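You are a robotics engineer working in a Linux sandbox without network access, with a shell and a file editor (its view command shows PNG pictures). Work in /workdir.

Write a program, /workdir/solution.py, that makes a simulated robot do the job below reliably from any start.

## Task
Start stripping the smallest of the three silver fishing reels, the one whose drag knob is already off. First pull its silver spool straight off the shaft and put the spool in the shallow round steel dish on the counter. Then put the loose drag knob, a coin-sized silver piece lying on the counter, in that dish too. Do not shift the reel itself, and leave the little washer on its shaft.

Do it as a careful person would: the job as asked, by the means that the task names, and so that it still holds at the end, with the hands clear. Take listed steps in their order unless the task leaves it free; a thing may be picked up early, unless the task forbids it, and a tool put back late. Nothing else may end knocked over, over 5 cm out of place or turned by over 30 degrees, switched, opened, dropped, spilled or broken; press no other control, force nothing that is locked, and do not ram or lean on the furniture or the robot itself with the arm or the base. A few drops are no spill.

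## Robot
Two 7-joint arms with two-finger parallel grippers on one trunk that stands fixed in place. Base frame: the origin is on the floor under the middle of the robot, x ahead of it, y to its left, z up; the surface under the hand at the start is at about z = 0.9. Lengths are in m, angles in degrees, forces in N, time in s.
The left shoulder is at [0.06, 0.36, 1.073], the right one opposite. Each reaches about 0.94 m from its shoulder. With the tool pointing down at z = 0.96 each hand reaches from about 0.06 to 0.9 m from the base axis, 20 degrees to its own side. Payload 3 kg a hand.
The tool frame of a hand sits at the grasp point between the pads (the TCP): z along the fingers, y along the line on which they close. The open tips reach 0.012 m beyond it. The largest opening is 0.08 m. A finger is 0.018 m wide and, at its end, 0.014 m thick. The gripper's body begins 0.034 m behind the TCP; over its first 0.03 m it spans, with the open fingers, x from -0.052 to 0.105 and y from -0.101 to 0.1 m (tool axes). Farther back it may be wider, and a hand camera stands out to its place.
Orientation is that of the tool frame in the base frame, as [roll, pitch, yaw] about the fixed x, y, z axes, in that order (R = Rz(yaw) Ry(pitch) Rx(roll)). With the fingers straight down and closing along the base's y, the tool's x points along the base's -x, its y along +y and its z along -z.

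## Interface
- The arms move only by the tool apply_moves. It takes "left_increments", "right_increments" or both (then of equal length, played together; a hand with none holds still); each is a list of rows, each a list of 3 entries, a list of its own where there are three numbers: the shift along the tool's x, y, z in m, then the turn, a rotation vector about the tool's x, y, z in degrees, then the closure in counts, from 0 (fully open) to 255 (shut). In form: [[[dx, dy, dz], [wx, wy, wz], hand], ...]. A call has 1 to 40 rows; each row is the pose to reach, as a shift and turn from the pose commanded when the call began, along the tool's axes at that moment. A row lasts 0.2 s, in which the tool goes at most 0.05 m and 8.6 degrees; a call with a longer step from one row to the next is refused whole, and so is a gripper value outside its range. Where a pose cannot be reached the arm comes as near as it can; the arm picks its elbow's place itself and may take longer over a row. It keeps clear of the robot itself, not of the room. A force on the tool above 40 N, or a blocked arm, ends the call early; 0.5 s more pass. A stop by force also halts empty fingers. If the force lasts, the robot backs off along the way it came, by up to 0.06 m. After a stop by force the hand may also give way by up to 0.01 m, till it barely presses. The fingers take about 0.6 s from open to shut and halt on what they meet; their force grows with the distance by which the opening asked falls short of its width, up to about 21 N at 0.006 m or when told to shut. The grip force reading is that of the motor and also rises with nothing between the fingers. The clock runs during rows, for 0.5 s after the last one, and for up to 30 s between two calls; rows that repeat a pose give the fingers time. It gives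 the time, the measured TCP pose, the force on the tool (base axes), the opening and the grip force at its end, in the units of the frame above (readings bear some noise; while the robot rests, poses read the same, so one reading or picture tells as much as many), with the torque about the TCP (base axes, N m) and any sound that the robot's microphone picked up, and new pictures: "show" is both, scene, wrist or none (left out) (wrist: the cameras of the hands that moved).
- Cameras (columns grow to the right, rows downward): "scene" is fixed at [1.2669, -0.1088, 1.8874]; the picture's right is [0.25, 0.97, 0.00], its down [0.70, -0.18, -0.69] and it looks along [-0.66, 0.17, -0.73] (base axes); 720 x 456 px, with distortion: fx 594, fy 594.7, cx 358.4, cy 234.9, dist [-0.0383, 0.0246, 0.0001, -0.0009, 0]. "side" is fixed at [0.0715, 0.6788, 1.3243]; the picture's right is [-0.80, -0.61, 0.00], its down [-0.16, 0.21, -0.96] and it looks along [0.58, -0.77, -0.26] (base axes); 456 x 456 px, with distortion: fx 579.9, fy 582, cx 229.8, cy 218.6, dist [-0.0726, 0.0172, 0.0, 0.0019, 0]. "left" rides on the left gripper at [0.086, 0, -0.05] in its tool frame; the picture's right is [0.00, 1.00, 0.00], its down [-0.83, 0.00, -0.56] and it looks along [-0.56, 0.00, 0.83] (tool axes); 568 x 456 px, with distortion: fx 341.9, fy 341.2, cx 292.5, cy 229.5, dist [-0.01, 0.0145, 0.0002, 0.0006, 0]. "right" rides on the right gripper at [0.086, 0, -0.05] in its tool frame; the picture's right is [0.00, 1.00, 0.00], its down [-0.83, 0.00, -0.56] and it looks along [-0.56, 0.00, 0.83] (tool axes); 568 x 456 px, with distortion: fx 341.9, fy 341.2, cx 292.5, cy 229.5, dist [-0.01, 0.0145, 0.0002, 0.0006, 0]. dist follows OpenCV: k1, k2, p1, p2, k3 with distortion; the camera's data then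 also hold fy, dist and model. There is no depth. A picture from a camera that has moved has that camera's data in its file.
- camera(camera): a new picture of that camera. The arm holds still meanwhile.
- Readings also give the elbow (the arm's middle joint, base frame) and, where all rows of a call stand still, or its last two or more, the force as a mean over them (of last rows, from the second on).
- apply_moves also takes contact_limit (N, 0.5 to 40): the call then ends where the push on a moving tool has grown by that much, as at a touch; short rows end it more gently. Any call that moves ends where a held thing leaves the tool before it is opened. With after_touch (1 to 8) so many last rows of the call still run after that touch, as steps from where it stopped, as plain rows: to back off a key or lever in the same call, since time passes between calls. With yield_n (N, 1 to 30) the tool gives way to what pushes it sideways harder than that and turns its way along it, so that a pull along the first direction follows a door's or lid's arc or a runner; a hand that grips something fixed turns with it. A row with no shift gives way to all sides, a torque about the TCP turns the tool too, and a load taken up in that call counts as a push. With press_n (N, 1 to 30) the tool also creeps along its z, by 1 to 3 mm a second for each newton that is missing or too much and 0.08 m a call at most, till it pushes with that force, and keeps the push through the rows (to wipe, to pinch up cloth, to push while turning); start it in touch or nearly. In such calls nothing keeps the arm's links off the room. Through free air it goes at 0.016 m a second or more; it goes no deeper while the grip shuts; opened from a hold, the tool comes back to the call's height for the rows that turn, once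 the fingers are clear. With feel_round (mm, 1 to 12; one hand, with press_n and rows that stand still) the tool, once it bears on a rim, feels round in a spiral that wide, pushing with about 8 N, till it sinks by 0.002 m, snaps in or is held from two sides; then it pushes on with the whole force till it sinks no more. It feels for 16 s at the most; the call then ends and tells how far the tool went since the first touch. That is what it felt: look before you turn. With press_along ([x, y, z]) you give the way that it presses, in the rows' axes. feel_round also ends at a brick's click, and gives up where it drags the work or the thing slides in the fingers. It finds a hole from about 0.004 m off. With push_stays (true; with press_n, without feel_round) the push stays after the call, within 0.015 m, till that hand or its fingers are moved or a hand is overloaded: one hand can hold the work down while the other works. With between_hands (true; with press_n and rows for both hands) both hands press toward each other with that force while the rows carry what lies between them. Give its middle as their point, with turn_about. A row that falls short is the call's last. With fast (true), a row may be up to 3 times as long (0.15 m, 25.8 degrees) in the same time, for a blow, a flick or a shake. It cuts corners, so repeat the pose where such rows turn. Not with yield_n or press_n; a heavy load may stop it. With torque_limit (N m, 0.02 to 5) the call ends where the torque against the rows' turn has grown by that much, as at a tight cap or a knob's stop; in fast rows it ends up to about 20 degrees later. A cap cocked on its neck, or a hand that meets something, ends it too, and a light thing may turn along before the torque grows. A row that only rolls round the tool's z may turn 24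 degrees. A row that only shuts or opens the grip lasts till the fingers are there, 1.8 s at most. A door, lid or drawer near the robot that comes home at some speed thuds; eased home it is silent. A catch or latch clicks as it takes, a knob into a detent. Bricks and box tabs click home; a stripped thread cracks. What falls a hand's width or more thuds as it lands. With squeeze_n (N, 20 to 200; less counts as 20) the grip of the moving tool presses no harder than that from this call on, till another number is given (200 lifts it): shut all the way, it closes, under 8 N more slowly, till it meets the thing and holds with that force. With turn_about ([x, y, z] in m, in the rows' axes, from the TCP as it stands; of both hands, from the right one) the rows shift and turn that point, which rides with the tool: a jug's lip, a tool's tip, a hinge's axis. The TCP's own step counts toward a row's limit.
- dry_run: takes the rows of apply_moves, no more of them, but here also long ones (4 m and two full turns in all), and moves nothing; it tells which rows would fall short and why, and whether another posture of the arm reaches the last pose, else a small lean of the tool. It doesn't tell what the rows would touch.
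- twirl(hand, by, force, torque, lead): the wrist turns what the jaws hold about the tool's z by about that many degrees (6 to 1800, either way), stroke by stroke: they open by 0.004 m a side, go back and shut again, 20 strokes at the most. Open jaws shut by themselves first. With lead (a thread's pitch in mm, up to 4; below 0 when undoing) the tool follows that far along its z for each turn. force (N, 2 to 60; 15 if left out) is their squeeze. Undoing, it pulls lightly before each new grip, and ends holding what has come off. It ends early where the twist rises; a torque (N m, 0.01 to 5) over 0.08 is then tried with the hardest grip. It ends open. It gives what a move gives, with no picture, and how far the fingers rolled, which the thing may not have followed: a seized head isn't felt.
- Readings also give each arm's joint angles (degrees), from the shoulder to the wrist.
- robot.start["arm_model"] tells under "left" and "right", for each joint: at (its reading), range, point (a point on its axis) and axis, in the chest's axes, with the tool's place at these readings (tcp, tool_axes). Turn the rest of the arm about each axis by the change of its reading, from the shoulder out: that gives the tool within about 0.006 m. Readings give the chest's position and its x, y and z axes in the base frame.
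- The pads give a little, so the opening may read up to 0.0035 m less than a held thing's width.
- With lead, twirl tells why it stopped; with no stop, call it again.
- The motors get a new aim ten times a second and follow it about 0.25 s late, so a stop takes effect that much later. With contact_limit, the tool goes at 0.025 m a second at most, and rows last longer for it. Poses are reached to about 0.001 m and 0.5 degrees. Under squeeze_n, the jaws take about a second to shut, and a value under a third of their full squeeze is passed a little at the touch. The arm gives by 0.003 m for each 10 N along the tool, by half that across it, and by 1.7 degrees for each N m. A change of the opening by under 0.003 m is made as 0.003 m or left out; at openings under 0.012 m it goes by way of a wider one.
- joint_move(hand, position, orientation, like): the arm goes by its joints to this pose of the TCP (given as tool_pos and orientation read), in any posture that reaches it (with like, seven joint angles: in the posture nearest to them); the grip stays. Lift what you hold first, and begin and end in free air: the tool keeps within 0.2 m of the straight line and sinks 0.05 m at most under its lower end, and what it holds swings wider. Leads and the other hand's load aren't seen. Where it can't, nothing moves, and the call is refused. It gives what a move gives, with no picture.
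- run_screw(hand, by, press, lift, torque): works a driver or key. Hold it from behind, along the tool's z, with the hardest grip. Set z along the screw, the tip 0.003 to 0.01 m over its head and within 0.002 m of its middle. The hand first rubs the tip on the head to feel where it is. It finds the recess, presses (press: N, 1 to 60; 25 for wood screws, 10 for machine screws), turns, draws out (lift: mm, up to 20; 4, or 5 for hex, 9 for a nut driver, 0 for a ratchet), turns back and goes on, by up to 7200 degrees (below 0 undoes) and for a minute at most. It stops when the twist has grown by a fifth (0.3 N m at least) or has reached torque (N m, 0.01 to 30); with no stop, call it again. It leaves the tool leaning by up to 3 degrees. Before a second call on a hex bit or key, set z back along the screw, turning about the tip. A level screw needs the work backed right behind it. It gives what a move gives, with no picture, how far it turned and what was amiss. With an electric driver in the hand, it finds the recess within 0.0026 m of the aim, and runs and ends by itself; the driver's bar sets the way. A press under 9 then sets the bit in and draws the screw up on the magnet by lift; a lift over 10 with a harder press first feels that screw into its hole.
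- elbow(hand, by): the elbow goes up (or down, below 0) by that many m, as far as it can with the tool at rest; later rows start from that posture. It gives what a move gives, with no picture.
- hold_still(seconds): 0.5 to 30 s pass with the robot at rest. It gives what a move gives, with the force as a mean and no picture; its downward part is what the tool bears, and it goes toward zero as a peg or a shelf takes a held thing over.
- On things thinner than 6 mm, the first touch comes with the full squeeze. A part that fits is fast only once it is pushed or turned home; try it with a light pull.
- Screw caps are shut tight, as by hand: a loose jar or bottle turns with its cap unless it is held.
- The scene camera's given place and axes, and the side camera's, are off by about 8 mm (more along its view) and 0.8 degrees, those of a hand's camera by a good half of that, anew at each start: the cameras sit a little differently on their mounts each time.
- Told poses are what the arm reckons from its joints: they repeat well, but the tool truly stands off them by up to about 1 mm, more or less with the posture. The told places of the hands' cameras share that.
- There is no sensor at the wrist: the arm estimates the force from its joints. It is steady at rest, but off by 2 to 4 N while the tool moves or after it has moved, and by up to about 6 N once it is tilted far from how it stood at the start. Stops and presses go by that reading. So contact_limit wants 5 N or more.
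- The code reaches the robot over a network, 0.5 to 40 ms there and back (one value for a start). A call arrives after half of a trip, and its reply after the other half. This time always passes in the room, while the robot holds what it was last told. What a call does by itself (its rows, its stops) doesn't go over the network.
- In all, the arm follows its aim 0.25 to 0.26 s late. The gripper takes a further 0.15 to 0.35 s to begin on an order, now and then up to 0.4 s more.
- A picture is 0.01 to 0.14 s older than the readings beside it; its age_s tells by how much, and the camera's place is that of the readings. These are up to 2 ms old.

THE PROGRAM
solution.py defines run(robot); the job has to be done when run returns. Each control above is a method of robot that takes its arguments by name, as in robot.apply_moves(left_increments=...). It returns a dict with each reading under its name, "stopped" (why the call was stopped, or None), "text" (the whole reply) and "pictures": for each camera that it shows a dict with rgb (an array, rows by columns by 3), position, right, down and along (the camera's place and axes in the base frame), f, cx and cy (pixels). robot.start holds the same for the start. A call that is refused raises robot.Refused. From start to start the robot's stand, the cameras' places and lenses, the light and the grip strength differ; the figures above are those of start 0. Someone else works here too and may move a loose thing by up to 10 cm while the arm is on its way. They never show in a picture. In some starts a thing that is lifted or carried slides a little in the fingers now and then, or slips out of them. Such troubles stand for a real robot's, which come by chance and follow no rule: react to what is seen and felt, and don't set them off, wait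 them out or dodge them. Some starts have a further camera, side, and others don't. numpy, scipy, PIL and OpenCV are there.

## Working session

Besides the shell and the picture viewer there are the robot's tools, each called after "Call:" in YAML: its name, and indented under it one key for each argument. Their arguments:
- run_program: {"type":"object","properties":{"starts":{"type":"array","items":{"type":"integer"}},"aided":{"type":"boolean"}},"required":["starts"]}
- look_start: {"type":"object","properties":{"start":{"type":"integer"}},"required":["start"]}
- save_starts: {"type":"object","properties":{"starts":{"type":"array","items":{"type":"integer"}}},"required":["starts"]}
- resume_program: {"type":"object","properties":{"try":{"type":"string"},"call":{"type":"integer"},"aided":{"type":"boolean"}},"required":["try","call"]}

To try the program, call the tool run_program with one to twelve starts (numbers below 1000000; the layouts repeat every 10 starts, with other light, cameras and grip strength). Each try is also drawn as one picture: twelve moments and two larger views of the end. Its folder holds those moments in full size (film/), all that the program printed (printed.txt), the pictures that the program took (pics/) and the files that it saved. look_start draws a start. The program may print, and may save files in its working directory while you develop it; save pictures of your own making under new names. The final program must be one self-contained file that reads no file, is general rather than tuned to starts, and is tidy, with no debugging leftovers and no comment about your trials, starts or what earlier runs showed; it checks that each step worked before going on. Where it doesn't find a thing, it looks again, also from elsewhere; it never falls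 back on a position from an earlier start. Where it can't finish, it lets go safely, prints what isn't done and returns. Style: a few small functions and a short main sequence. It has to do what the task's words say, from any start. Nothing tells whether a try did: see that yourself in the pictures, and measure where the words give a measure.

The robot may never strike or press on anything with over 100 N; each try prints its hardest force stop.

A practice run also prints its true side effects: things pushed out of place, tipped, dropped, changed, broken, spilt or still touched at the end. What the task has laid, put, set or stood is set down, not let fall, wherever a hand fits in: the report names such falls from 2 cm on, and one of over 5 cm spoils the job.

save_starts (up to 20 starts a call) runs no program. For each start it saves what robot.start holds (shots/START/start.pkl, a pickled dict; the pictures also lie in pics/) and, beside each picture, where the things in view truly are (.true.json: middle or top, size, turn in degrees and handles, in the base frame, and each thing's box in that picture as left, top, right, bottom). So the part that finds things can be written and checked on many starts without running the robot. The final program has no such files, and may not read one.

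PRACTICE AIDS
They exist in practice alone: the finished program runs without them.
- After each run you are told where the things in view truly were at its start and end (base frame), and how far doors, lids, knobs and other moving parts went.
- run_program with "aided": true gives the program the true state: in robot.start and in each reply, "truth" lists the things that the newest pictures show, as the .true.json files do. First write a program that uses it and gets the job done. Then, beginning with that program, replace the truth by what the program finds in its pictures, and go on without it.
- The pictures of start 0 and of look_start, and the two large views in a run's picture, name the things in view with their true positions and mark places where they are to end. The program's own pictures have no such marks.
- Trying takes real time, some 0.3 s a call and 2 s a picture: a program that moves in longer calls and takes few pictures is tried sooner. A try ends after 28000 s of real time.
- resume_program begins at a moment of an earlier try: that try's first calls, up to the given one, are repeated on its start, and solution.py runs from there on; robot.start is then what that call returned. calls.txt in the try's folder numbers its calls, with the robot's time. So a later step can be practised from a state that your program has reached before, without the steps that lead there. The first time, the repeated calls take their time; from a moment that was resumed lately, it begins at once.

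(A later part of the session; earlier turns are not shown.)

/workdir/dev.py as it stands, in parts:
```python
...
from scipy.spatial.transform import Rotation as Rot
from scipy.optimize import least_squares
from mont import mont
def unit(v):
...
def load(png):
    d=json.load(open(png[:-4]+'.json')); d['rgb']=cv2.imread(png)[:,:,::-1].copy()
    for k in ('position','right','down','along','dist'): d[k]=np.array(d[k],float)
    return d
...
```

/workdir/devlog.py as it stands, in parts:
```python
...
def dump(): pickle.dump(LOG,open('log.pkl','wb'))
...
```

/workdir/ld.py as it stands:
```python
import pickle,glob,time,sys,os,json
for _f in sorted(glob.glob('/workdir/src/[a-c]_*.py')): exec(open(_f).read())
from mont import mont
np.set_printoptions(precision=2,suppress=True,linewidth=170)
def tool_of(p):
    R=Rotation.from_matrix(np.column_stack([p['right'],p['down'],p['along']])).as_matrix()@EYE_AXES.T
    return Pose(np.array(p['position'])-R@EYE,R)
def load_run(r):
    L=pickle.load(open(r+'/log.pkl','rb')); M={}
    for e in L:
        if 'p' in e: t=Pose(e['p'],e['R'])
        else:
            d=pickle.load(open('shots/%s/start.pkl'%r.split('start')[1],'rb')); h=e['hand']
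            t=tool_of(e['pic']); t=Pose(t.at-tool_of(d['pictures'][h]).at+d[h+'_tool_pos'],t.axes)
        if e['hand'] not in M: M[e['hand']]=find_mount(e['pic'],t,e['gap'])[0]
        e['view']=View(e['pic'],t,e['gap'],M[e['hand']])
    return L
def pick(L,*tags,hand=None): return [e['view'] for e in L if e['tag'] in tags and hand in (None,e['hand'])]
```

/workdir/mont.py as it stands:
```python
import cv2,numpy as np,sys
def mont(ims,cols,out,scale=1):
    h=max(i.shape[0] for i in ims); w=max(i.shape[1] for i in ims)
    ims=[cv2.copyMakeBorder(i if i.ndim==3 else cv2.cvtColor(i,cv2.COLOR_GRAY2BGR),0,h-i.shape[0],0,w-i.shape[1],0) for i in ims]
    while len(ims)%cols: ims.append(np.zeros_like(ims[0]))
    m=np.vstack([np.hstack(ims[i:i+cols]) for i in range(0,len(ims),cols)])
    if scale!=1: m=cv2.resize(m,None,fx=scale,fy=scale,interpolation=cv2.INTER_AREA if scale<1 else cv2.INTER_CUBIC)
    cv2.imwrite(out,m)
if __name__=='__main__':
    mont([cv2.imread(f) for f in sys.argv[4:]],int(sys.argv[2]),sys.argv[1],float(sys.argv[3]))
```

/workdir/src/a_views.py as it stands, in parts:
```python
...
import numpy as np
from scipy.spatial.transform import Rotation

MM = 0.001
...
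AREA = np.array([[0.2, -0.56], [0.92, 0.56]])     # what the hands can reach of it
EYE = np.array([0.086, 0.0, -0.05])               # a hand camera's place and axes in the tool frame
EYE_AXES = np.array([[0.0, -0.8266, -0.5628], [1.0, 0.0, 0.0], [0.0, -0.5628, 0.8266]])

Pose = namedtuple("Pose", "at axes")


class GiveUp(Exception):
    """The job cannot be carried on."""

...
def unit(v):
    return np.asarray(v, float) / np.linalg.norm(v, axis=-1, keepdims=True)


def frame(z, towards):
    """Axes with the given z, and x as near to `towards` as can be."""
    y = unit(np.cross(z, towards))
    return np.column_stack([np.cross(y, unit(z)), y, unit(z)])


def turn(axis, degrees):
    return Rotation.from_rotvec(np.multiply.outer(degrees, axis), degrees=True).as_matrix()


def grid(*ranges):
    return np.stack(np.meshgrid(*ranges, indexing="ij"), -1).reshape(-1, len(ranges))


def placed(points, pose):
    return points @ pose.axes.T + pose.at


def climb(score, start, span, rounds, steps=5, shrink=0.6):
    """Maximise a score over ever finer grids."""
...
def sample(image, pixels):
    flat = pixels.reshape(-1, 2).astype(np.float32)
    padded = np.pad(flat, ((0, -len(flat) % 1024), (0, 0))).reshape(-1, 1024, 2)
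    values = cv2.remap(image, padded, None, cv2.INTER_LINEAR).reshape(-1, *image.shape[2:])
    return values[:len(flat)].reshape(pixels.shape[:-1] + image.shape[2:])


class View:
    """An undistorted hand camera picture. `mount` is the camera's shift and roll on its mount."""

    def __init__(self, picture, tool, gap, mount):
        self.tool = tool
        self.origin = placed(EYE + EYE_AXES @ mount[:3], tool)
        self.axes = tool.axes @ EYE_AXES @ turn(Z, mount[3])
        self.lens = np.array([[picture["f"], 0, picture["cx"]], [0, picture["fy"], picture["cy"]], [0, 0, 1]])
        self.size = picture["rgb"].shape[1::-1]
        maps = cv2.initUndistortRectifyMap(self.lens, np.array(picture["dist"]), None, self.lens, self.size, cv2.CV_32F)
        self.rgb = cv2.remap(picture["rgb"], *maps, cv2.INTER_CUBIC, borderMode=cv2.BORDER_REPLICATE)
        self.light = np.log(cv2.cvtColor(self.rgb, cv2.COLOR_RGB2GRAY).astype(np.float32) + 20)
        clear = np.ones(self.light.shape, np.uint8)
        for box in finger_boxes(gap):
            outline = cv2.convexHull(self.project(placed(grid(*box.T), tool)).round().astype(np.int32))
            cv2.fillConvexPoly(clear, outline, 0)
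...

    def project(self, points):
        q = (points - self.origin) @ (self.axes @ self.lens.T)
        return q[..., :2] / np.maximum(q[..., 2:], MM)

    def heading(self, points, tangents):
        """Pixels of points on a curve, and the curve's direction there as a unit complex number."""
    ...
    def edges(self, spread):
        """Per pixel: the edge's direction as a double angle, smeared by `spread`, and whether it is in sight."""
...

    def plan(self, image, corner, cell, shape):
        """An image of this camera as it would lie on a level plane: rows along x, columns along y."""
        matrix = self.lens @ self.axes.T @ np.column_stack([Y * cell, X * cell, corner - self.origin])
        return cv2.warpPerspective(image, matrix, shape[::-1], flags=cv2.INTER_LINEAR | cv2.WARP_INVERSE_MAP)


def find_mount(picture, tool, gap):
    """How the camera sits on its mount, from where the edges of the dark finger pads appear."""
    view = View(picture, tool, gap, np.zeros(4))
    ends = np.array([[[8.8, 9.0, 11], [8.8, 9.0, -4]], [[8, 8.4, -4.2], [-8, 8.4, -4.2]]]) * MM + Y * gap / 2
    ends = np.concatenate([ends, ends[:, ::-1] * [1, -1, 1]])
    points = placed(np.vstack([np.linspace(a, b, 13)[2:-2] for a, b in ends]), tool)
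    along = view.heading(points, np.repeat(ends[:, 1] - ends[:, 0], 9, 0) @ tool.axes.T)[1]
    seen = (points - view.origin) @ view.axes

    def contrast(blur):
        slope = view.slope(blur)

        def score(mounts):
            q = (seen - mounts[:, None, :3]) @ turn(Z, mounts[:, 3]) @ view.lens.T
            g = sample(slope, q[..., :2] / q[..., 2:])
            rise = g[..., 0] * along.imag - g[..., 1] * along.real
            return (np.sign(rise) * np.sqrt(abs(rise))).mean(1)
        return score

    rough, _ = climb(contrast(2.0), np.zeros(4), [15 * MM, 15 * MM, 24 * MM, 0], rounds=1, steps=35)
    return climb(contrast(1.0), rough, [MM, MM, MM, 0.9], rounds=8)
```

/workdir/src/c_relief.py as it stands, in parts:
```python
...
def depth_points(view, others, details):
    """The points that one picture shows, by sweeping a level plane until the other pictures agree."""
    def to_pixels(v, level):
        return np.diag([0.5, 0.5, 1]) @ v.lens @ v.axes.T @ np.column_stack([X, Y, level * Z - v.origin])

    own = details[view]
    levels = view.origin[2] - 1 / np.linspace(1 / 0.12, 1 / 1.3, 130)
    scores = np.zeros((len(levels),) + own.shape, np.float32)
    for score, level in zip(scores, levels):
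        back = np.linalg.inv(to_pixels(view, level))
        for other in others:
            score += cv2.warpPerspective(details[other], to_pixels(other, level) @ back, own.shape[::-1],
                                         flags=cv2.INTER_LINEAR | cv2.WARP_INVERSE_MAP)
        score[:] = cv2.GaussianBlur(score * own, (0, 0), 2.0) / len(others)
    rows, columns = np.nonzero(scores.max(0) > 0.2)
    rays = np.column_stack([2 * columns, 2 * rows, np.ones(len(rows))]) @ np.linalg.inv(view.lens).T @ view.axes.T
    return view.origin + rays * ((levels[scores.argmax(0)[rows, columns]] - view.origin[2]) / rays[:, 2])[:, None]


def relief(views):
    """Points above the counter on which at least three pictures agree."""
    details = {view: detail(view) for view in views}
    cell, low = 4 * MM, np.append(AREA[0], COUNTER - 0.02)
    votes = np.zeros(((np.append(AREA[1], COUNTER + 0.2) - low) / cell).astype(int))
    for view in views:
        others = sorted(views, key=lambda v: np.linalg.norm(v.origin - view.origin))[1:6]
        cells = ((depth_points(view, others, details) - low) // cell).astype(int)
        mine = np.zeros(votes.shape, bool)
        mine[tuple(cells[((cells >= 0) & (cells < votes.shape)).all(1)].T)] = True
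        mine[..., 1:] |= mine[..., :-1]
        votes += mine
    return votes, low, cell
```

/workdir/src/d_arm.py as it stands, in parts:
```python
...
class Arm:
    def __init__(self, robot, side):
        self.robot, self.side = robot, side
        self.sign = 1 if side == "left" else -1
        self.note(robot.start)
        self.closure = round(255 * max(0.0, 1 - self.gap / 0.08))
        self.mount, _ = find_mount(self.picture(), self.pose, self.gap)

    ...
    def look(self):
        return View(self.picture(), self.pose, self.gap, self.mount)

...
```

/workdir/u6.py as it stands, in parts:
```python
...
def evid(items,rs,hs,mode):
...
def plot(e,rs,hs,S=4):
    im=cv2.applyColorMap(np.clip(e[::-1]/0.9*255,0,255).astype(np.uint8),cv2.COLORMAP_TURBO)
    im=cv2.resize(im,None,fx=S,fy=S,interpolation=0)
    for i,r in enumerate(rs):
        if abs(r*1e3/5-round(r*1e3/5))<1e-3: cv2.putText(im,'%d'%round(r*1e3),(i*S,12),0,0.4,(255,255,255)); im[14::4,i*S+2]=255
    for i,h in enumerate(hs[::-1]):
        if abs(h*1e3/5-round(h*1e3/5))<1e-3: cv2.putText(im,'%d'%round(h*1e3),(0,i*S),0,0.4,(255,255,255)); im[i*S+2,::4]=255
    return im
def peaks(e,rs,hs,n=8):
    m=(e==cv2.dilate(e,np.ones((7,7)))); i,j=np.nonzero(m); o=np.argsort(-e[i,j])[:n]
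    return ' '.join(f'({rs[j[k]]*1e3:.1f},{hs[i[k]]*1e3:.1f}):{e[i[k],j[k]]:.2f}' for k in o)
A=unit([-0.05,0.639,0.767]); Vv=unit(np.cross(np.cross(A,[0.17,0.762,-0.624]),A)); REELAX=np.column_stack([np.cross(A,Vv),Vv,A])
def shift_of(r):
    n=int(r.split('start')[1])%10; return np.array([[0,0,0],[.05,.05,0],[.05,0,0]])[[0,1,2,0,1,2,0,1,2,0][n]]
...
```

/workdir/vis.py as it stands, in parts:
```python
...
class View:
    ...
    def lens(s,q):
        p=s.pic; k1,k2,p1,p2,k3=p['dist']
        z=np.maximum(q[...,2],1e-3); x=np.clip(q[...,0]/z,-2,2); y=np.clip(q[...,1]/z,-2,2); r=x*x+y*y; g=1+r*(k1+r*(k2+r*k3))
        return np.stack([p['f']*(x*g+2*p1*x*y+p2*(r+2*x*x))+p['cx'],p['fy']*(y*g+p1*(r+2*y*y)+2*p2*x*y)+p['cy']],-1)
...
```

View /workdir/v/a.png

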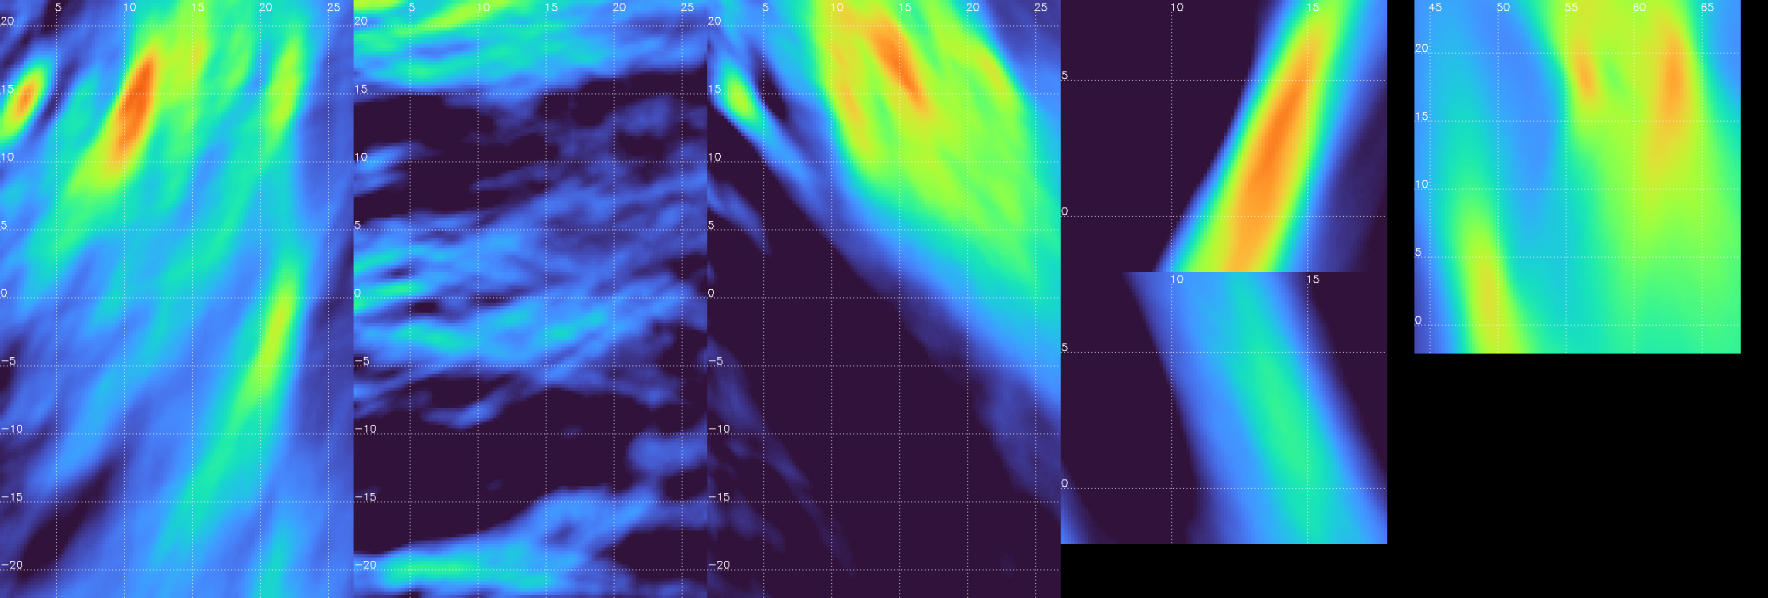

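```bash
cd /workdir && cat > src/b_models.py <<'E'


# ---------------------------------------------------------------- shapes
# An outline is an array of edge samples: a point, the edge's direction, the side from which it shows.

def ring(radius, height, out=0.0, up=0.0, count=24):
    """A circle about z (mm) that shows from its outside, from above, or (neither given) from anywhere."""
    radial = turn(Z, np.linspace(0, 360, count, endpoint=False)) @ X
    return np.stack([(radius * radial + height * Z) * MM, np.cross(Z, radial), out * radial + up * Z], 1)


def wire(*corners, count):
    """A line through corners (mm) that shows from anywhere."""
    steps = np.linspace(0, len(corners) - 1, count)
    points = np.column_stack([np.interp(steps, range(len(corners)), c) for c in np.transpose(corners)]) * MM
    return np.stack([points, unit(np.gradient(points, axis=0)), 0 * points], 1)


def agreement(views, outline, places, axes, blur):
    """How well an outline lies on the pictures' edges at each place (with its axes), from -1 to 1."""
    turned = (outline @ np.swapaxes(axes, -1, -2)[..., None, :, :]).astype(np.float32)
    points = turned[..., 0, :] + places[:, None].astype(np.float32)
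    total, seen = np.zeros((2, len(places)))
    for view in views:
        sight = (view.origin - places).astype(np.float32)
        spread = blur * view.lens[0, 0] / np.linalg.norm(sight.mean(0))
        shows = (turned[..., 2, :] @ sight[..., None])[..., 0] >= 0
        pixels, along = view.heading(points, turned[..., 1, :])
        along *= along
        edge = sample(view.edges(round(2 * spread) / 2), pixels)
        total += ((edge[..., 0] * along.real + edge[..., 1] * along.imag) * shows).sum(1)
        seen += (edge[..., 2] * shows).sum(1)
    return total / np.maximum(seen, 0.4 * len(outline) * min(len(views), 4))


def refine(views, outline, pose, shift, spin=(0, 0, 0)):
    """The best pose within `shift` (m) and `spin` (degrees) of a given one, along the base's axes, and its score."""
    def moved(steps):
        return pose.at + steps[..., :3], turn(steps[..., 3:], 1) @ pose.axes

    step, span = np.zeros(6), np.array([*shift, *spin], float)
    for blur in (1.2 * MM, 0.5 * MM):
        step, score = climb(lambda s: agreement(views, outline, *moved(s), blur), step, span, rounds=4)
        span = span / 4
    return Pose(*moved(step)), score
E
cat > u7.py <<'E'
from u6 import *
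from scipy.optimize import minimize
items=[]
for r in sorted(glob.glob('runs/00[78]*')):
    for e in load_run(r):
        if e['tag'] in('reel','foot far','survey') or (e['tag']=='foot near'):
            v=e['view']; v.origin=v.origin-shift_of(r); v.tag=e['tag']; items.append(v)
close=[v for v in items if v.tag!='survey']
C=Pose(np.array([0.672,0.0805,0.962]),REELAX)
pickle.dump(close,open('/tmp/close.pkl','wb'))
def fit(corners,count,free,V=close,blur=0.5e-3,span=4):
    c=np.array(corners,float); rng=np.random.default_rng(0)
    f=lambda c: agreement(V,wire(*c,count=count),C.at[None],C.axes,blur)[0]
    best=f(c); s0=best
    for i in range(500):
        t=c+rng.normal(size=c.shape)*free*span*(1-i/520)**2*(rng.random(c.shape)<0.5); s=f(t)
        if s>best: best,c=s,t
    print(c.round(1).tolist(),round(s0,2),round(best,2)); return c
if __name__=='__main__':
    W=[]
    W.append(fit([(71.5,-4,-52),(71.5,-5,-30),(71.5,-4,-9)],12,np.array([1,1,0]),span=2))
    W.append(fit([(71.5,4,-52),(71.5,5,-30),(71.5,4,-9)],12,np.array([1,1,0]),span=2))
    W.append(fit([(28,-3,-36),(44,-3,-32),(60,-3,-28)],10,np.array([0,1,1]),span=2))
    W.append(fit([(28,0,-45),(44,0,-41),(60,0,-38)],10,np.array([0,1,1]),span=2))
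    W.append(fit([(28,4,-38),(44,4,-35),(60,4,-32)],10,np.array([0,1,1]),span=2))
    b=[(r*np.cos(np.radians(t)),r*np.sin(np.radians(t)),a) for t,r,a in ((140,41,6.5),(160,42,8.5),(180,42,10),(200,41.3,9.3),(220,40,8),(240,38,5.5),(258,35.5,2.7))]
    W.append(fit(b,25,np.array([1,1,1]),blur=1e-3,span=0.5))
    ims=[]
    for v in close[5:10]+close[15:18]:
        k=3; c=v.project(placed(np.array([.02,0,-.02]),C)); o=c-[105,85]
        im=cv2.warpAffine(v.rgb[:,:,::-1].copy(),np.array([[k*.7,0,-o[0]*k*.7],[0,k*.7,-o[1]*k*.7]]),(441,357),flags=cv2.INTER_CUBIC)
        for w in W: cv2.polylines(im,[((v.project(placed(w*MM,C))-o)*k*.7).round().astype(np.int32)],False,(0,255,0),1)
        ims.append(im)
    mont(ims,4,'v/a.png')
E
time python3 u7.py
```

```text
[[70.9, -5.4, -52.0], [70.7, -4.8, -30.0], [69.9, -3.9, -9.0]] 0.44 0.49
[[70.9, -5.3, -52.0], [70.7, -4.8, -30.0], [69.9, -4.0, -9.0]] 0.26 0.49
[[28.0, -1.4, -39.2], [44.0, -1.3, -35.4], [60.0, -2.3, -30.7]] 0.56 0.66
[[28.0, -2.0, -44.8], [44.0, -0.9, -39.9], [60.0, 0.4, -43.3]] 0.61 0.65
[[28.0, -1.6, -38.9], [44.0, -1.4, -35.2], [60.0, -1.9, -31.3]] 0.41 0.66
[[-34.7, 27.3, 5.2], [-41.2, 15.7, 8.6], [-43.3, -0.7, 10.0], [-39.7, -12.9, 10.1], [-30.6, -26.3, 8.5], [-16.8, -33.6, 5.5], [-7.1, -34.4, 3.0]] 0.35 0.41
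real	0m12.018s
user	0m12.343s
sys	0m0.810s
```

View /workdir/v/a.png

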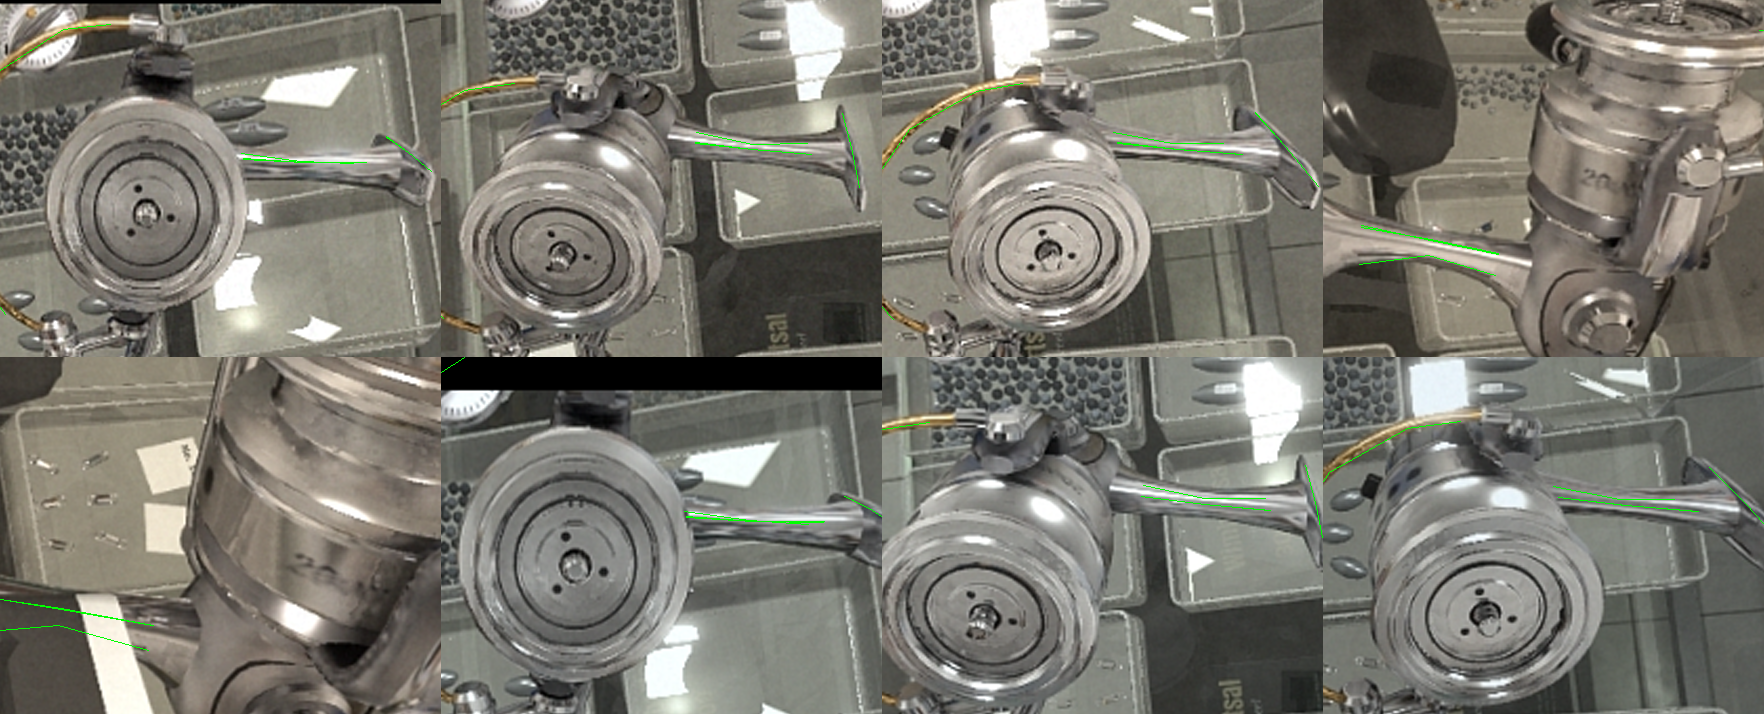

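```bash
cd /workdir && python3 - <<'E'
s=open('src/b_models.py').read()
new='''
# A way for a thing to lie on the counter: its outline, its origin's height, its axes at yaw 0, the yaws that differ.
Rest = namedtuple("Rest", "outline height axes yaws")
Found = namedtuple("Found", "score pose rest")
ANY_YAW = np.arange(0, 360, 10)

FACE = np.vstack([ring(2.8, 14.7, up=1, count=8), ring(11.2, 15, up=1), ring(15.3, 17, up=1), ring(21.8, 16, 1, 1.5)])
SPOOL_OUTLINE = np.vstack([FACE, ring(21.8, 13.5, 1), ring(22, -1.5, 1), ring(22.3, -19, 1, -1.5)])
# The reel's frame sits in the middle of the spool: x towards the foot, y towards the crank, z along the shaft.
REEL_OUTLINE = np.vstack([
    FACE, ring(22, -1.5, 1, count=16),
    wire((-35, 27, 5), (-41, 16, 8.5), (-43, 0, 10), (-40, -13, 10), (-31, -26, 8.5), (-17, -33.5, 5.5), count=20),
    wire((28, -1.5, -39), (60, -2, -31), count=8), wire((28, -2, -45), (48, -1, -39), count=6),
    wire((71, -5.4, -52), (70, -4, -9), count=12), wire((71, 5.4, -52), (70, 4, -9), count=8)])
KNOB_OUTLINE = ring(13.8, 3, count=32)

DISH = Rest(np.vstack([ring(63, 18, count=32), ring(56.5, 18, count=32), ring(49.2, 2)]), 0.0, np.eye(3), [0])
REEL = Rest(REEL_OUTLINE, 62 * MM, turn(Y, 39.9) @ turn(Z, 76.7), ANY_YAW)
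SPOOL_UP = Rest(SPOOL_OUTLINE, 19 * MM, np.eye(3), [0])
SPOOL_DOWN = Rest(SPOOL_OUTLINE, 19 * MM, turn(X, 180), [0])
SPOOL_SIDE = Rest(SPOOL_OUTLINE, 22.2 * MM, turn(Y, 91), ANY_YAW)
KNOB_UP = Rest(KNOB_OUTLINE, 0.0, np.eye(3), [0])


def agreement('''
s=s.replace('\n\ndef agreement(',"\n"+new,1)
s+='''

def search(views, rest, spots, floor, count=4):
    """The best matches of a thing that rests in this way at one of the spots (x, y), best first."""
    places = np.column_stack([spots, np.full(len(spots), floor + rest.height)])
    scores = np.array([np.concatenate([agreement(views, rest.outline[::2], part, turn(Z, yaw) @ rest.axes, 1.6 * MM)
                                       for part in np.array_split(places, len(places) // 1000 + 1)]) for yaw in rest.yaws])
    matches = []
    for _ in range(count):
        yaw, spot = np.unravel_index(scores.argmax(), scores.shape)
        rough = Pose(places[spot], turn(Z, rest.yaws[yaw]) @ rest.axes)
        pose, score = refine(views, rest.outline, rough, [3 * MM] * 3, [0, 0, 8 * (len(rest.yaws) > 1)])
        matches.append(Found(score, pose, rest))
        scores[:, np.linalg.norm(places - places[spot], axis=1) < 10 * MM] = -1
    return sorted(matches, key=lambda match: -match.score)
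'''
open('src/b_models.py','w').write(s)
s=open('src/c_relief.py').read()
s=s.replace('''    return votes, low, cell
''','''    labels, _ = ndimage.label(votes >= 3, np.ones((3, 3, 3)))
    points = low + (np.argwhere((labels > 0) & (np.bincount(labels.ravel())[labels] >= 12)) + 0.5) * cell
    return points


def spots_near(points, reach):
    """Places on a 3 mm grid over the counter that lie within reach of any of the points."""
    spots = grid(*[np.arange(a, b, 3 * MM) for a, b in AREA.T])
    return spots[cKDTree(points[:, :2]).query(spots, distance_upper_bound=reach)[0] < reach]
''')
open('src/c_relief.py','w').write(s)
s=open('src/a_views.py').read()
s=s.replace("from scipy.spatial.transform","from scipy import ndimage\nfrom scipy.spatial import cKDTree\nfrom scipy.spatial.transform")
open('src/a_views.py','w').write(s)
E
cat > u8.py <<'E'
from u6 import *
M=turn(Z,-np.degrees(np.arctan2(A[1],A[0])))@REELAX; print(Rotation.from_matrix(M).as_euler('ZYZ',degrees=True),np.degrees(np.arctan2(A[1],A[0])))
def show(n,ms,sh,t):
    print(n,f'{time.time()-t:.1f}s',' | '.join(f"{m.score:.2f} {((m.pose.at-sh)*1e3).round(1)} {np.degrees(np.arctan2(m.pose.axes[1,2],m.pose.axes[0,2])):.1f}" for m in ms))
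if __name__=='__main__':
  for r in sys.argv[1:]:
    L=load_run(r); V=pick(L,'survey'); sh=shift_of(r); P=relief(V); print(r,len(P))
    allspots=spots_near(np.array([[.5,0,0]]),2)
    t=time.time(); show('dish',search(V,DISH,allspots,.9),sh,t)
    t=time.time(); show('knob',search(V,KNOB_UP,allspots,.9),sh,t)
    S=spots_near(P[abs(P[:,2]-0.974)<0.015],0.015); print(len(S))
    t=time.time(); show('reel',search(V,REEL,S,.9),sh,t)
    if 'start9' in r:
        S=spots_near(P[abs(P[:,2]-0.938)<0.01],0.015); print(len(S))
        for k in (SPOOL_UP,SPOOL_DOWN,SPOOL_SIDE):
            t=time.time(); show('spool',search(V,k,S,.9),sh,t)
            t=time.time(); show('spool close',search(pick(L,'spool')[:4],k,spots_near(np.array([[.5,.1,0]]),.1),.9),sh,t)
E
python3 u8.py runs/009_start18 runs/009_start10 runs/010_start9
```

```text
Traceback (most recent call last):
  File "/workdir/u8.py", line 2, in <module>
    M=turn(Z,-np.degrees(np.arctan2(A[1],A[0])))@REELAX; print(Rotation.from_matrix(M).as_euler('ZYZ',degrees=True),np.degrees(np.arctan2(A[1],A[0])))
                                                               ~~~~~~~~~~~~~~~~~~~~^^^
  File "scipy/spatial/transform/_rotation.pyx", line 1143, in scipy.spatial.transform._rotation.Rotation.from_matrix
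ValueError: Non-positive determinant (left-handed or null coordinate frame) in rotation matrix 0: [[ 0.18  0.75  0.64]
 [ 0.97 -0.23 -0.  ]
 [-0.15 -0.62  0.77]].
```

```bash
cd /workdir && sed -i 's/REELAX=np.column_stack(\[np.cross(A,Vv),Vv,A\])/REELAX=np.column_stack([np.cross(A,Vv),-Vv,A])/' u6.py && python3 - <<'E'
s=open('src/b_models.py').read()
s=s.replace("y towards the crank","y away from the crank")
s=s.replace("""    wire((-35, 27, 5), (-41, 16, 8.5), (-43, 0, 10), (-40, -13, 10), (-31, -26, 8.5), (-17, -33.5, 5.5), count=20),
    wire((28, -1.5, -39), (60, -2, -31), count=8), wire((28, -2, -45), (48, -1, -39), count=6),
    wire((71, -5.4, -52), (70, -4, -9), count=12), wire((71, 5.4, -52), (70, 4, -9), count=8)])""","""    wire((-35, -27, 5), (-41, -16, 8.5), (-43, 0, 10), (-40, 13, 10), (-31, 26, 8.5), (-17, 33.5, 5.5), count=20),
    wire((28, 1.5, -39), (60, 2, -31), count=8), wire((28, 2, -45), (48, 1, -39), count=6),
    wire((71, 5.4, -52), (70, 4, -9), count=12), wire((71, -5.4, -52), (70, -4, -9), count=8)])""")
open('src/b_models.py','w').write(s)
E
python3 u8.py
```

```text
[ 0.   39.88 76.76] 94.47412155825788
```

```bash
cd /workdir && python3 u8.py runs/009_start18 runs/009_start10 runs/010_start9
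```

```text
[ 0.   39.88 76.76] 94.47412155825788
runs/009_start18 20282
dish 4.2s 0.65 [ 424.6 -100.5  897.4] 0.0 | 0.64 [ 424.5 -100.2  896.6] 0.0 | 0.56 [ 426.8 -100.4  896.4] 0.0 | 0.56 [ 426.8 -100.4  896.5] 0.0
knob 1.7s 0.54 [ 764.  -281.8  908. ] 0.0 | 0.46 [709.8 -17.4 899.4] 0.0 | 0.37 [ 803.6 -346.4  903.2] 0.0 | 0.32 [814.4 489.4 897.5] 0.0
4313
reel 13.2s 0.41 [674.7  78.9 960.6] 95.2 | 0.29 [ 709.9 -193.   963.9] 67.2 | 0.27 [ 706.  -343.4  966.9] 78.4 | 0.26 [ 709.3 -348.1  969.1] 71.2
runs/009_start10 20045
dish 4.3s 0.70 [ 423.8 -100.4  899.9] 0.0 | 0.63 [ 423.1 -100.2  896.4] 0.0 | 0.48 [ 430.4 -100.   899.2] 0.0 | 0.48 [ 430.4 -100.   899.3] 0.0
knob 1.6s 0.49 [ 764.8 -277.6  908.2] 0.0 | 0.47 [707.2 -15.3 901.5] 0.0 | 0.32 [647.5 429.9 899.3] 0.0 | 0.31 [903.4 489.4 892.3] 0.0
4164
reel 12.2s 0.41 [670.8  80.5 962.5] 93.1 | 0.26 [ 714.  -191.8  970.2] 59.5 | 0.21 [ 734.8 -201.1  956.2] 106.6 | 0.19 [805.8 450.8 966.7] 117.1
runs/010_start9 12083
dish 4.7s 0.53 [419.6 -95.1 900.1] 0.0 | 0.53 [419.5 -95.1 900.1] 0.0 | 0.51 [422.8 -95.9 901.1] 0.0 | 0.51 [422.8 -95.8 901.2] 0.0
knob 1.6s 0.30 [544.9 462.6 897.6] 0.0 | 0.29 [592.7 402.4 900.3] 0.0 | 0.29 [512.8 459.8 901.5] 0.0 | 0.29 [ 506.1 -456.4  895.5] 0.0
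1119
reel 5.5s 0.27 [ 706.4 -195.2  969.6] 60.7 | 0.25 [ 708.9 -194.4  968.4] 55.7 | 0.19 [670.9  79.8 959.4] 92.9 | 0.18 [ 707.3 -207.1  958.4] 58.3
4900
spool 0.8s 0.17 [641.2 315.2 916.4] 0.0 | 0.13 [ 584.4 -296.6  913.6] 0.0 | 0.13 [ 650.2 -212.8  916.1] 0.0 | 0.12 [457.7 -92.8 911.2] 0.0
spool close 0.3s 0.13 [592.5  97.9 921.9] 0.0 | 0.12 [546.4  52.5 923.4] 0.0 | 0.12 [530.  126.9 921.1] 0.0 | 0.12 [539.6  55.6 913. ] 0.0
spool 0.8s 0.24 [ 582.4 -298.9  911.5] -90.0 | 0.21 [457.4 -91.8 910.8] -90.0 | 0.21 [457.4 -91.8 910.8] -90.0 | 0.19 [ 574.2 -324.6  919.1] -90.0
spool close 0.2s 0.15 [540.1  53.9 918.4] -90.0 | 0.13 [506.6  91.2 911.7] -90.0 | 0.13 [540.9 129.3 912.9] -90.0 | 0.13 [546.4  54.4 912.3] -90.0
spool 13.1s 0.31 [509.3 148.2 914. ] -1.8 | 0.31 [ 584.6 -312.3  918.9] -20.0 | 0.28 [497.4 -94.8 914.8] 175.8 | 0.26 [ 577.2 -300.6  914. ] 149.6
spool close 2.3s 0.36 [507.5  -3.1 917.7] -176.1 | 0.36 [507.5  28.7 923.6] -177.9 | 0.35 [507.5  16.8 919.9] -178.2 | 0.33 [489.9   0.6 927.8] -5.9
```

```bash
cd /workdir && python3 - <<'E'
s=open('src/a_views.py').read()
s=s.replace('''EYE = np.array([0.086, 0.0, -0.05])               # a hand camera's place and axes in the tool frame
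EYE_AXES = np.array([[0.0, -0.8266, -0.5628], [1.0, 0.0, 0.0], [0.0, -0.5628, 0.8266]])

Pose = namedtuple("Pose", "at axes")
''','''
Pose = namedtuple("Pose", "at axes")
EYE = Pose(np.array([0.086, 0.0, -0.05]),         # a hand camera's nominal pose in the tool frame
           np.array([[0.0, -0.8266, -0.5628], [1.0, 0.0, 0.0], [0.0, -0.5628, 0.8266]]))
''')
s=s.replace('''`mount` is the camera's shift and roll on its mount."""

    def __init__(self, picture, tool, gap, mount):
        self.tool = tool
        self.origin = placed(EYE + EYE_AXES @ mount[:3], tool)
        self.axes = tool.axes @ EYE_AXES @ turn(Z, mount[3])
''','''`eye` is the camera's pose in the tool frame."""

    def __init__(self, picture, tool, gap, eye):
        self.tool = tool
        self.mount(eye)
''')
s=s.replace('''    def project(self''','''    def mount(self, eye):
        self.origin, self.axes = placed(eye.at, self.tool), self.tool.axes @ eye.axes

    def rays(self, pixels):
        return unit(np.column_stack([pixels, np.ones(len(pixels))]) @ np.linalg.inv(self.lens).T @ self.axes.T)

    def project(self''',1)
i=s.index("\n    def plan("); j=s.index("\n\ndef find_mount")
s=s[:i]+s[j:]
s=s.replace("def find_mount(picture","def eye_from_pads(picture").replace("View(picture, tool, gap, np.zeros(4))","View(picture, tool, gap, EYE)")
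s=s.replace('''    return climb(contrast(1.0), rough, [MM, MM, MM, 0.9], rounds=8)
''','''    fine, _ = climb(contrast(1.0), rough, [MM, MM, MM, 0.9], rounds=8)
    return Pose(placed(fine[:3], EYE), EYE.axes @ turn(Z, fine[3]))


def eye_from_features(views, eye):
    """Swing a camera about the finger pads until the rays to features that its pictures share meet."""
    sift, matcher = cv2.SIFT_create(contrastThreshold=0.02), cv2.BFMatcher()
    features = {v: sift.detectAndCompute(cv2.cvtColor(v.rgb, cv2.COLOR_RGB2GRAY), v.clear.astype(np.uint8)) for v in views}
    pairs = []
    for a, b in itertools.combinations([v for v in views if len(features[v][0]) > 20], 2):
        (points_a, looks_a), (points_b, looks_b) = features[a], features[b]
        good = [m for m, rival in matcher.knnMatch(looks_a, looks_b, k=2) if m.distance < 0.7 * rival.distance]
        if len(good) > 15 and np.linalg.norm(a.origin - b.origin) > 0.03:
            pairs.append((a, b, [points_a[m.queryIdx].pt for m in good], [points_b[m.trainIdx].pt for m in good]))

    def swung(spin):
        return Pose(turn(spin, 1) @ eye.at, turn(spin, 1) @ eye.axes)

    def misses(spin):
        for view in views:
            view.mount(swung(spin))
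        return np.concatenate([spin] + [a.lens[0, 0] * (unit(np.cross(b.origin - a.origin, a.rays(p))) * b.rays(q)).sum(1)
                                        for a, b, p, q in pairs])

    spin = np.zeros(3)
    for tolerance in (2.0, 0.5):
        spin = least_squares(misses, spin, loss="cauchy", f_scale=tolerance).x
    misses(spin)
    return swung(spin)
''')
s=s.replace("from scipy.spatial import","from scipy.optimize import least_squares\nfrom scipy.spatial import")
open('src/a_views.py','w').write(s)
s=open('src/c_relief.py').read()
s=s.replace("np.column_stack([2 * columns, 2 * rows, np.ones(len(rows))]) @ np.linalg.inv(view.lens).T @ view.axes.T","view.rays(2 * np.column_stack([columns, rows]))")
open('src/c_relief.py','w').write(s)
s=open('src/d_arm.py').read()
s=s.replace("self.mount, _ = find_mount(","self.eye = eye_from_pads(").replace("self.gap, self.mount)","self.gap, self.eye)")
open('src/d_arm.py','w').write(s)
s=open('ld.py').read()
s=s.replace("EYE_AXES","EYE.axes").replace("R@EYE,R","R@EYE.at,R").replace("find_mount(e['pic'],t,e['gap'])[0]","eye_from_pads(e['pic'],t,e['gap'])").replace("def load_run(r):","def load_run(r,ba=True):")
s=s.replace("    return L\n","""    for h in M:
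        V=pick(L,'survey',hand=h)
        if ba and V:
            eye=eye_from_features(V,M[h])
            if ba=='v': print(h,Rotation.from_matrix(eye.axes@M[h].axes.T).as_rotvec(degrees=True))
            for e in L:
                if e['hand']==h: e['view'].mount(eye)
    return L
""")
open('ld.py','w').write(s)
E
cat > u9.py <<'E'
from u6 import *
from u8 import show
for r in sys.argv[1:]:
  for ba in (False,'v'):
    t=time.time(); L=load_run(r,ba); sh=shift_of(r); print(r,ba,round(time.time()-t,1))
    for h in ('left','right',None):
        V=pick(L,'survey',hand=h); o=[]
        for rest,p in ((DISH,[.423,-.1,.9]),(KNOB_UP,[.707,-.015,.9]),(REEL,[.672,.0805,.962])):
            P,s=refine(V,rest.outline,Pose(sh+p,turn(Z,94.5)@rest.axes),[.004]*3,[0,0,3*(rest is REEL)]); o.append(f'{s:.2f} {((P.at-sh-p)*1e3).round(1)}')
        print('  ',h,*o)
E
python3 u9.py runs/009_start18 runs/009_start10 runs/010_start9
```

```text
[ 0.   39.88 76.76] 94.47412155825788
runs/009_start18 False 0.3
   left 0.66 [ 3.1 -0.2 -4. ] 0.59 [ 3.1 -1.   3.4] 0.46 [ 2.3 -0.9  0.4]
   right 0.70 [ 1.1 -0.6 -2.2] 0.53 [ 2.5 -2.3 -1.4] 0.40 [ 1.7 -0.9 -2.7]
   None 0.64 [ 1.6 -0.5 -2.6] 0.45 [ 2.8 -2.3 -0.6] 0.41 [ 2.6 -1.7 -1.4]
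left [-0.07  1.11 -0.4 ]
right [-0.17  0.46 -0.53]
runs/009_start18 v 2.2
   left 0.71 [-0.9  1.1 -0.7] 0.64 [-0.6  0.4 -1.7] 0.48 [-1.  -0.2 -2.7]
   right 0.73 [-1.6  0.2  0.2] 0.54 [-1.6  0.   0.1] 0.41 [-2.1  0.5 -1. ]
   None 0.71 [-1.6  0.7 -1.2] 0.59 [-0.9  0.5 -1.3] 0.43 [-1.7  0.5 -1.1]
runs/009_start10 False 0.2
   left 0.72 [0.7 0.1 1.3] 0.57 [ 0.2 -0.4  0.9] 0.46 [-0.7 -0.8 -1. ]
   right 0.71 [ 0.5  0.1 -1.9] 0.39 [-0.2 -0.5  2.1] 0.38 [-0.9  2.  -2.2]
   None 0.70 [ 0.8 -0.4  0.1] 0.47 [ 0.  -0.2  1.5] 0.41 [-1.1  0.   0.4]
left [-0.31  0.29 -0.25]
right [-0.03  0.32  0.1 ]
runs/009_start10 v 2.7
   left 0.72 [-0.5  1.4  0.2] 0.58 [-0.5  1.2 -2. ] 0.46 [-1.5  0.7 -2.5]
   right 0.72 [-0.8  0.3 -0.8] 0.39 [-1.2 -0.1  0.8] 0.38 [-1.9  2.2 -2.8]
   None 0.72 [-0.9  0.4 -1.2] 0.47 [-0.4  1.  -1.9] 0.42 [-1.9  1.2 -1.3]
runs/010_start9 False 0.2
   left 0.62 [-3.7 10.8  4.9] 0.42 [-1.6  7.3  7.1] 0.19 [-1.9 -6.4 -3.2]
   right 0.58 [-0.6  3.7  1.8] 0.37 [ 0.6 -0.3 -4.1] 0.22 [-0.8 -1.2 -1.6]
   None 0.53 [-3.5  5.2  0. ] 0.33 [ 0.1  0.1 -4.1] 0.19 [-1.2 -0.7 -2.7]
left [ 0.34 -0.03 -0.97]
right [ 0.72  0.01 -0.79]
runs/010_start9 v 2.5
   left 0.69 [-0.5  9.2  6.7] 0.58 [0.  9.  6.8] 0.21 [-2.2  0.7 -5.4]
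   right 0.73 [ 0.1  1.8 -0.6] 0.56 [ 0.7  1.5 -1.2] 0.24 [-2.3  0.6 -2.1]
   None 0.64 [-0.3  2.1 -0.9] 0.47 [ 1.4  2.6 -2.5] 0.21 [-2.2  1.  -4.4]
```

```bash
cd /workdir && python3 - <<'E'
s=open('ld.py').read()
s=s.replace("""        if e['hand'] not in M:""","""        if e['hand'] not in M and e['gap']<0.07:
            d=pickle.load(open('shots/%s/start.pkl'%r.split('start')[1],'rb')); h=e['hand']; M[h]=eye_from_pads(d['pictures'][h],t,0.08)
        if e['hand'] not in M:""")
open('ld.py','w').write(s)
s=open('u8.py').read()
s=s.replace("M=turn(Z,-np","#M=turn(Z,-np"); open('u8.py','w').write(s)
E
cat > u10.py <<'E'
from u6 import *
from u8 import show
L=load_run('runs/010_start9','v'); V=pick(L,'survey'); C=pick(L,'spool'); sh=0
P=relief(V); S=spots_near(P[abs(P[:,2]-0.94)<0.008],0.012); print(len(S))
for k in (SPOOL_UP,SPOOL_DOWN,SPOOL_SIDE):
    t=time.time(); show('spool',search(V,k,S,.9),sh,t)
t=time.time(); m=search(C,SPOOL_SIDE,spots_near(np.array([[.51,.092,0]]),.01),.9); show('close',m,sh,t)
pose=m[0].pose
rs=np.arange(1,27,0.25)*1e-3; hs=np.arange(-22,22,0.25)*1e-3
e=evid([(v,pose) for v in C+V[3:10]],rs,hs,'side'); print(peaks(e,rs,hs)); ims=[]
for v in C[:7]+V[5:6]:
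    k=2.2; c=v.project(pose.at); o=c-[80,80]
    im=cv2.warpAffine(v.rgb[:,:,::-1].copy(),np.array([[k,0,-o[0]*k],[0,k,-o[1]*k]]),(352,352),flags=cv2.INTER_CUBIC)
    O=SPOOL_OUTLINE; ok=O[:,2]@pose.axes.T@(v.origin-pose.at)>=0
    for q in (v.project(placed(O[ok,0],pose))-o)*k: cv2.circle(im,tuple(q.round().astype(int)),1,(0,255,0),-1)
    ims.append(im)
mont([np.vstack(ims[i:i+2]) for i in range(0,8,2)]+[plot(e,rs,hs)],5,'v/a.png',0.85)
E
python3 u10.py
```

```text
left [-0.15 -0.04 -0.25]
right [-0.03  0.01  0.33]
2775
spool 1.1s 0.18 [638.4 304.1 920.5] 0.0 | 0.18 [636.9 308.9 917.1] 0.0 | 0.13 [ 699.1 -236.   913.9] 0.0 | 0.13 [ 590.  -292.7  914.8] 0.0
spool 0.7s 0.26 [ 586.7 -298.3  910.8] -90.0 | 0.24 [638.6 317.5 915.9] -90.0 | 0.20 [458.2 -98.2 917.6] -90.0 | 0.20 [ 457.4 -102.4  914. ] -90.0
spool 9.1s 0.39 [538.3 330.2 914. ] -175.4 | 0.38 [538.5 344.9 918. ] -179.5 | 0.38 [537.7 321.4 920.4] -178.1 | 0.31 [595.  339.8 916.4] -92.4
close 1.3s 0.38 [509.2  93.3 919.5] 124.0 | 0.38 [509.1  93.3 919.5] 124.2 | 0.31 [511.3  90.4 922. ] -56.6 | 0.08 [506.   78.1 921.2] 6.5
(15.5,17.5):0.48 (21.0,-19.8):0.45 (21.8,13.5):0.39 (21.0,17.5):0.38 (3.5,14.8):0.37 (11.5,16.8):0.36 (2.8,19.8):0.35 (7.2,16.0):0.33
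```

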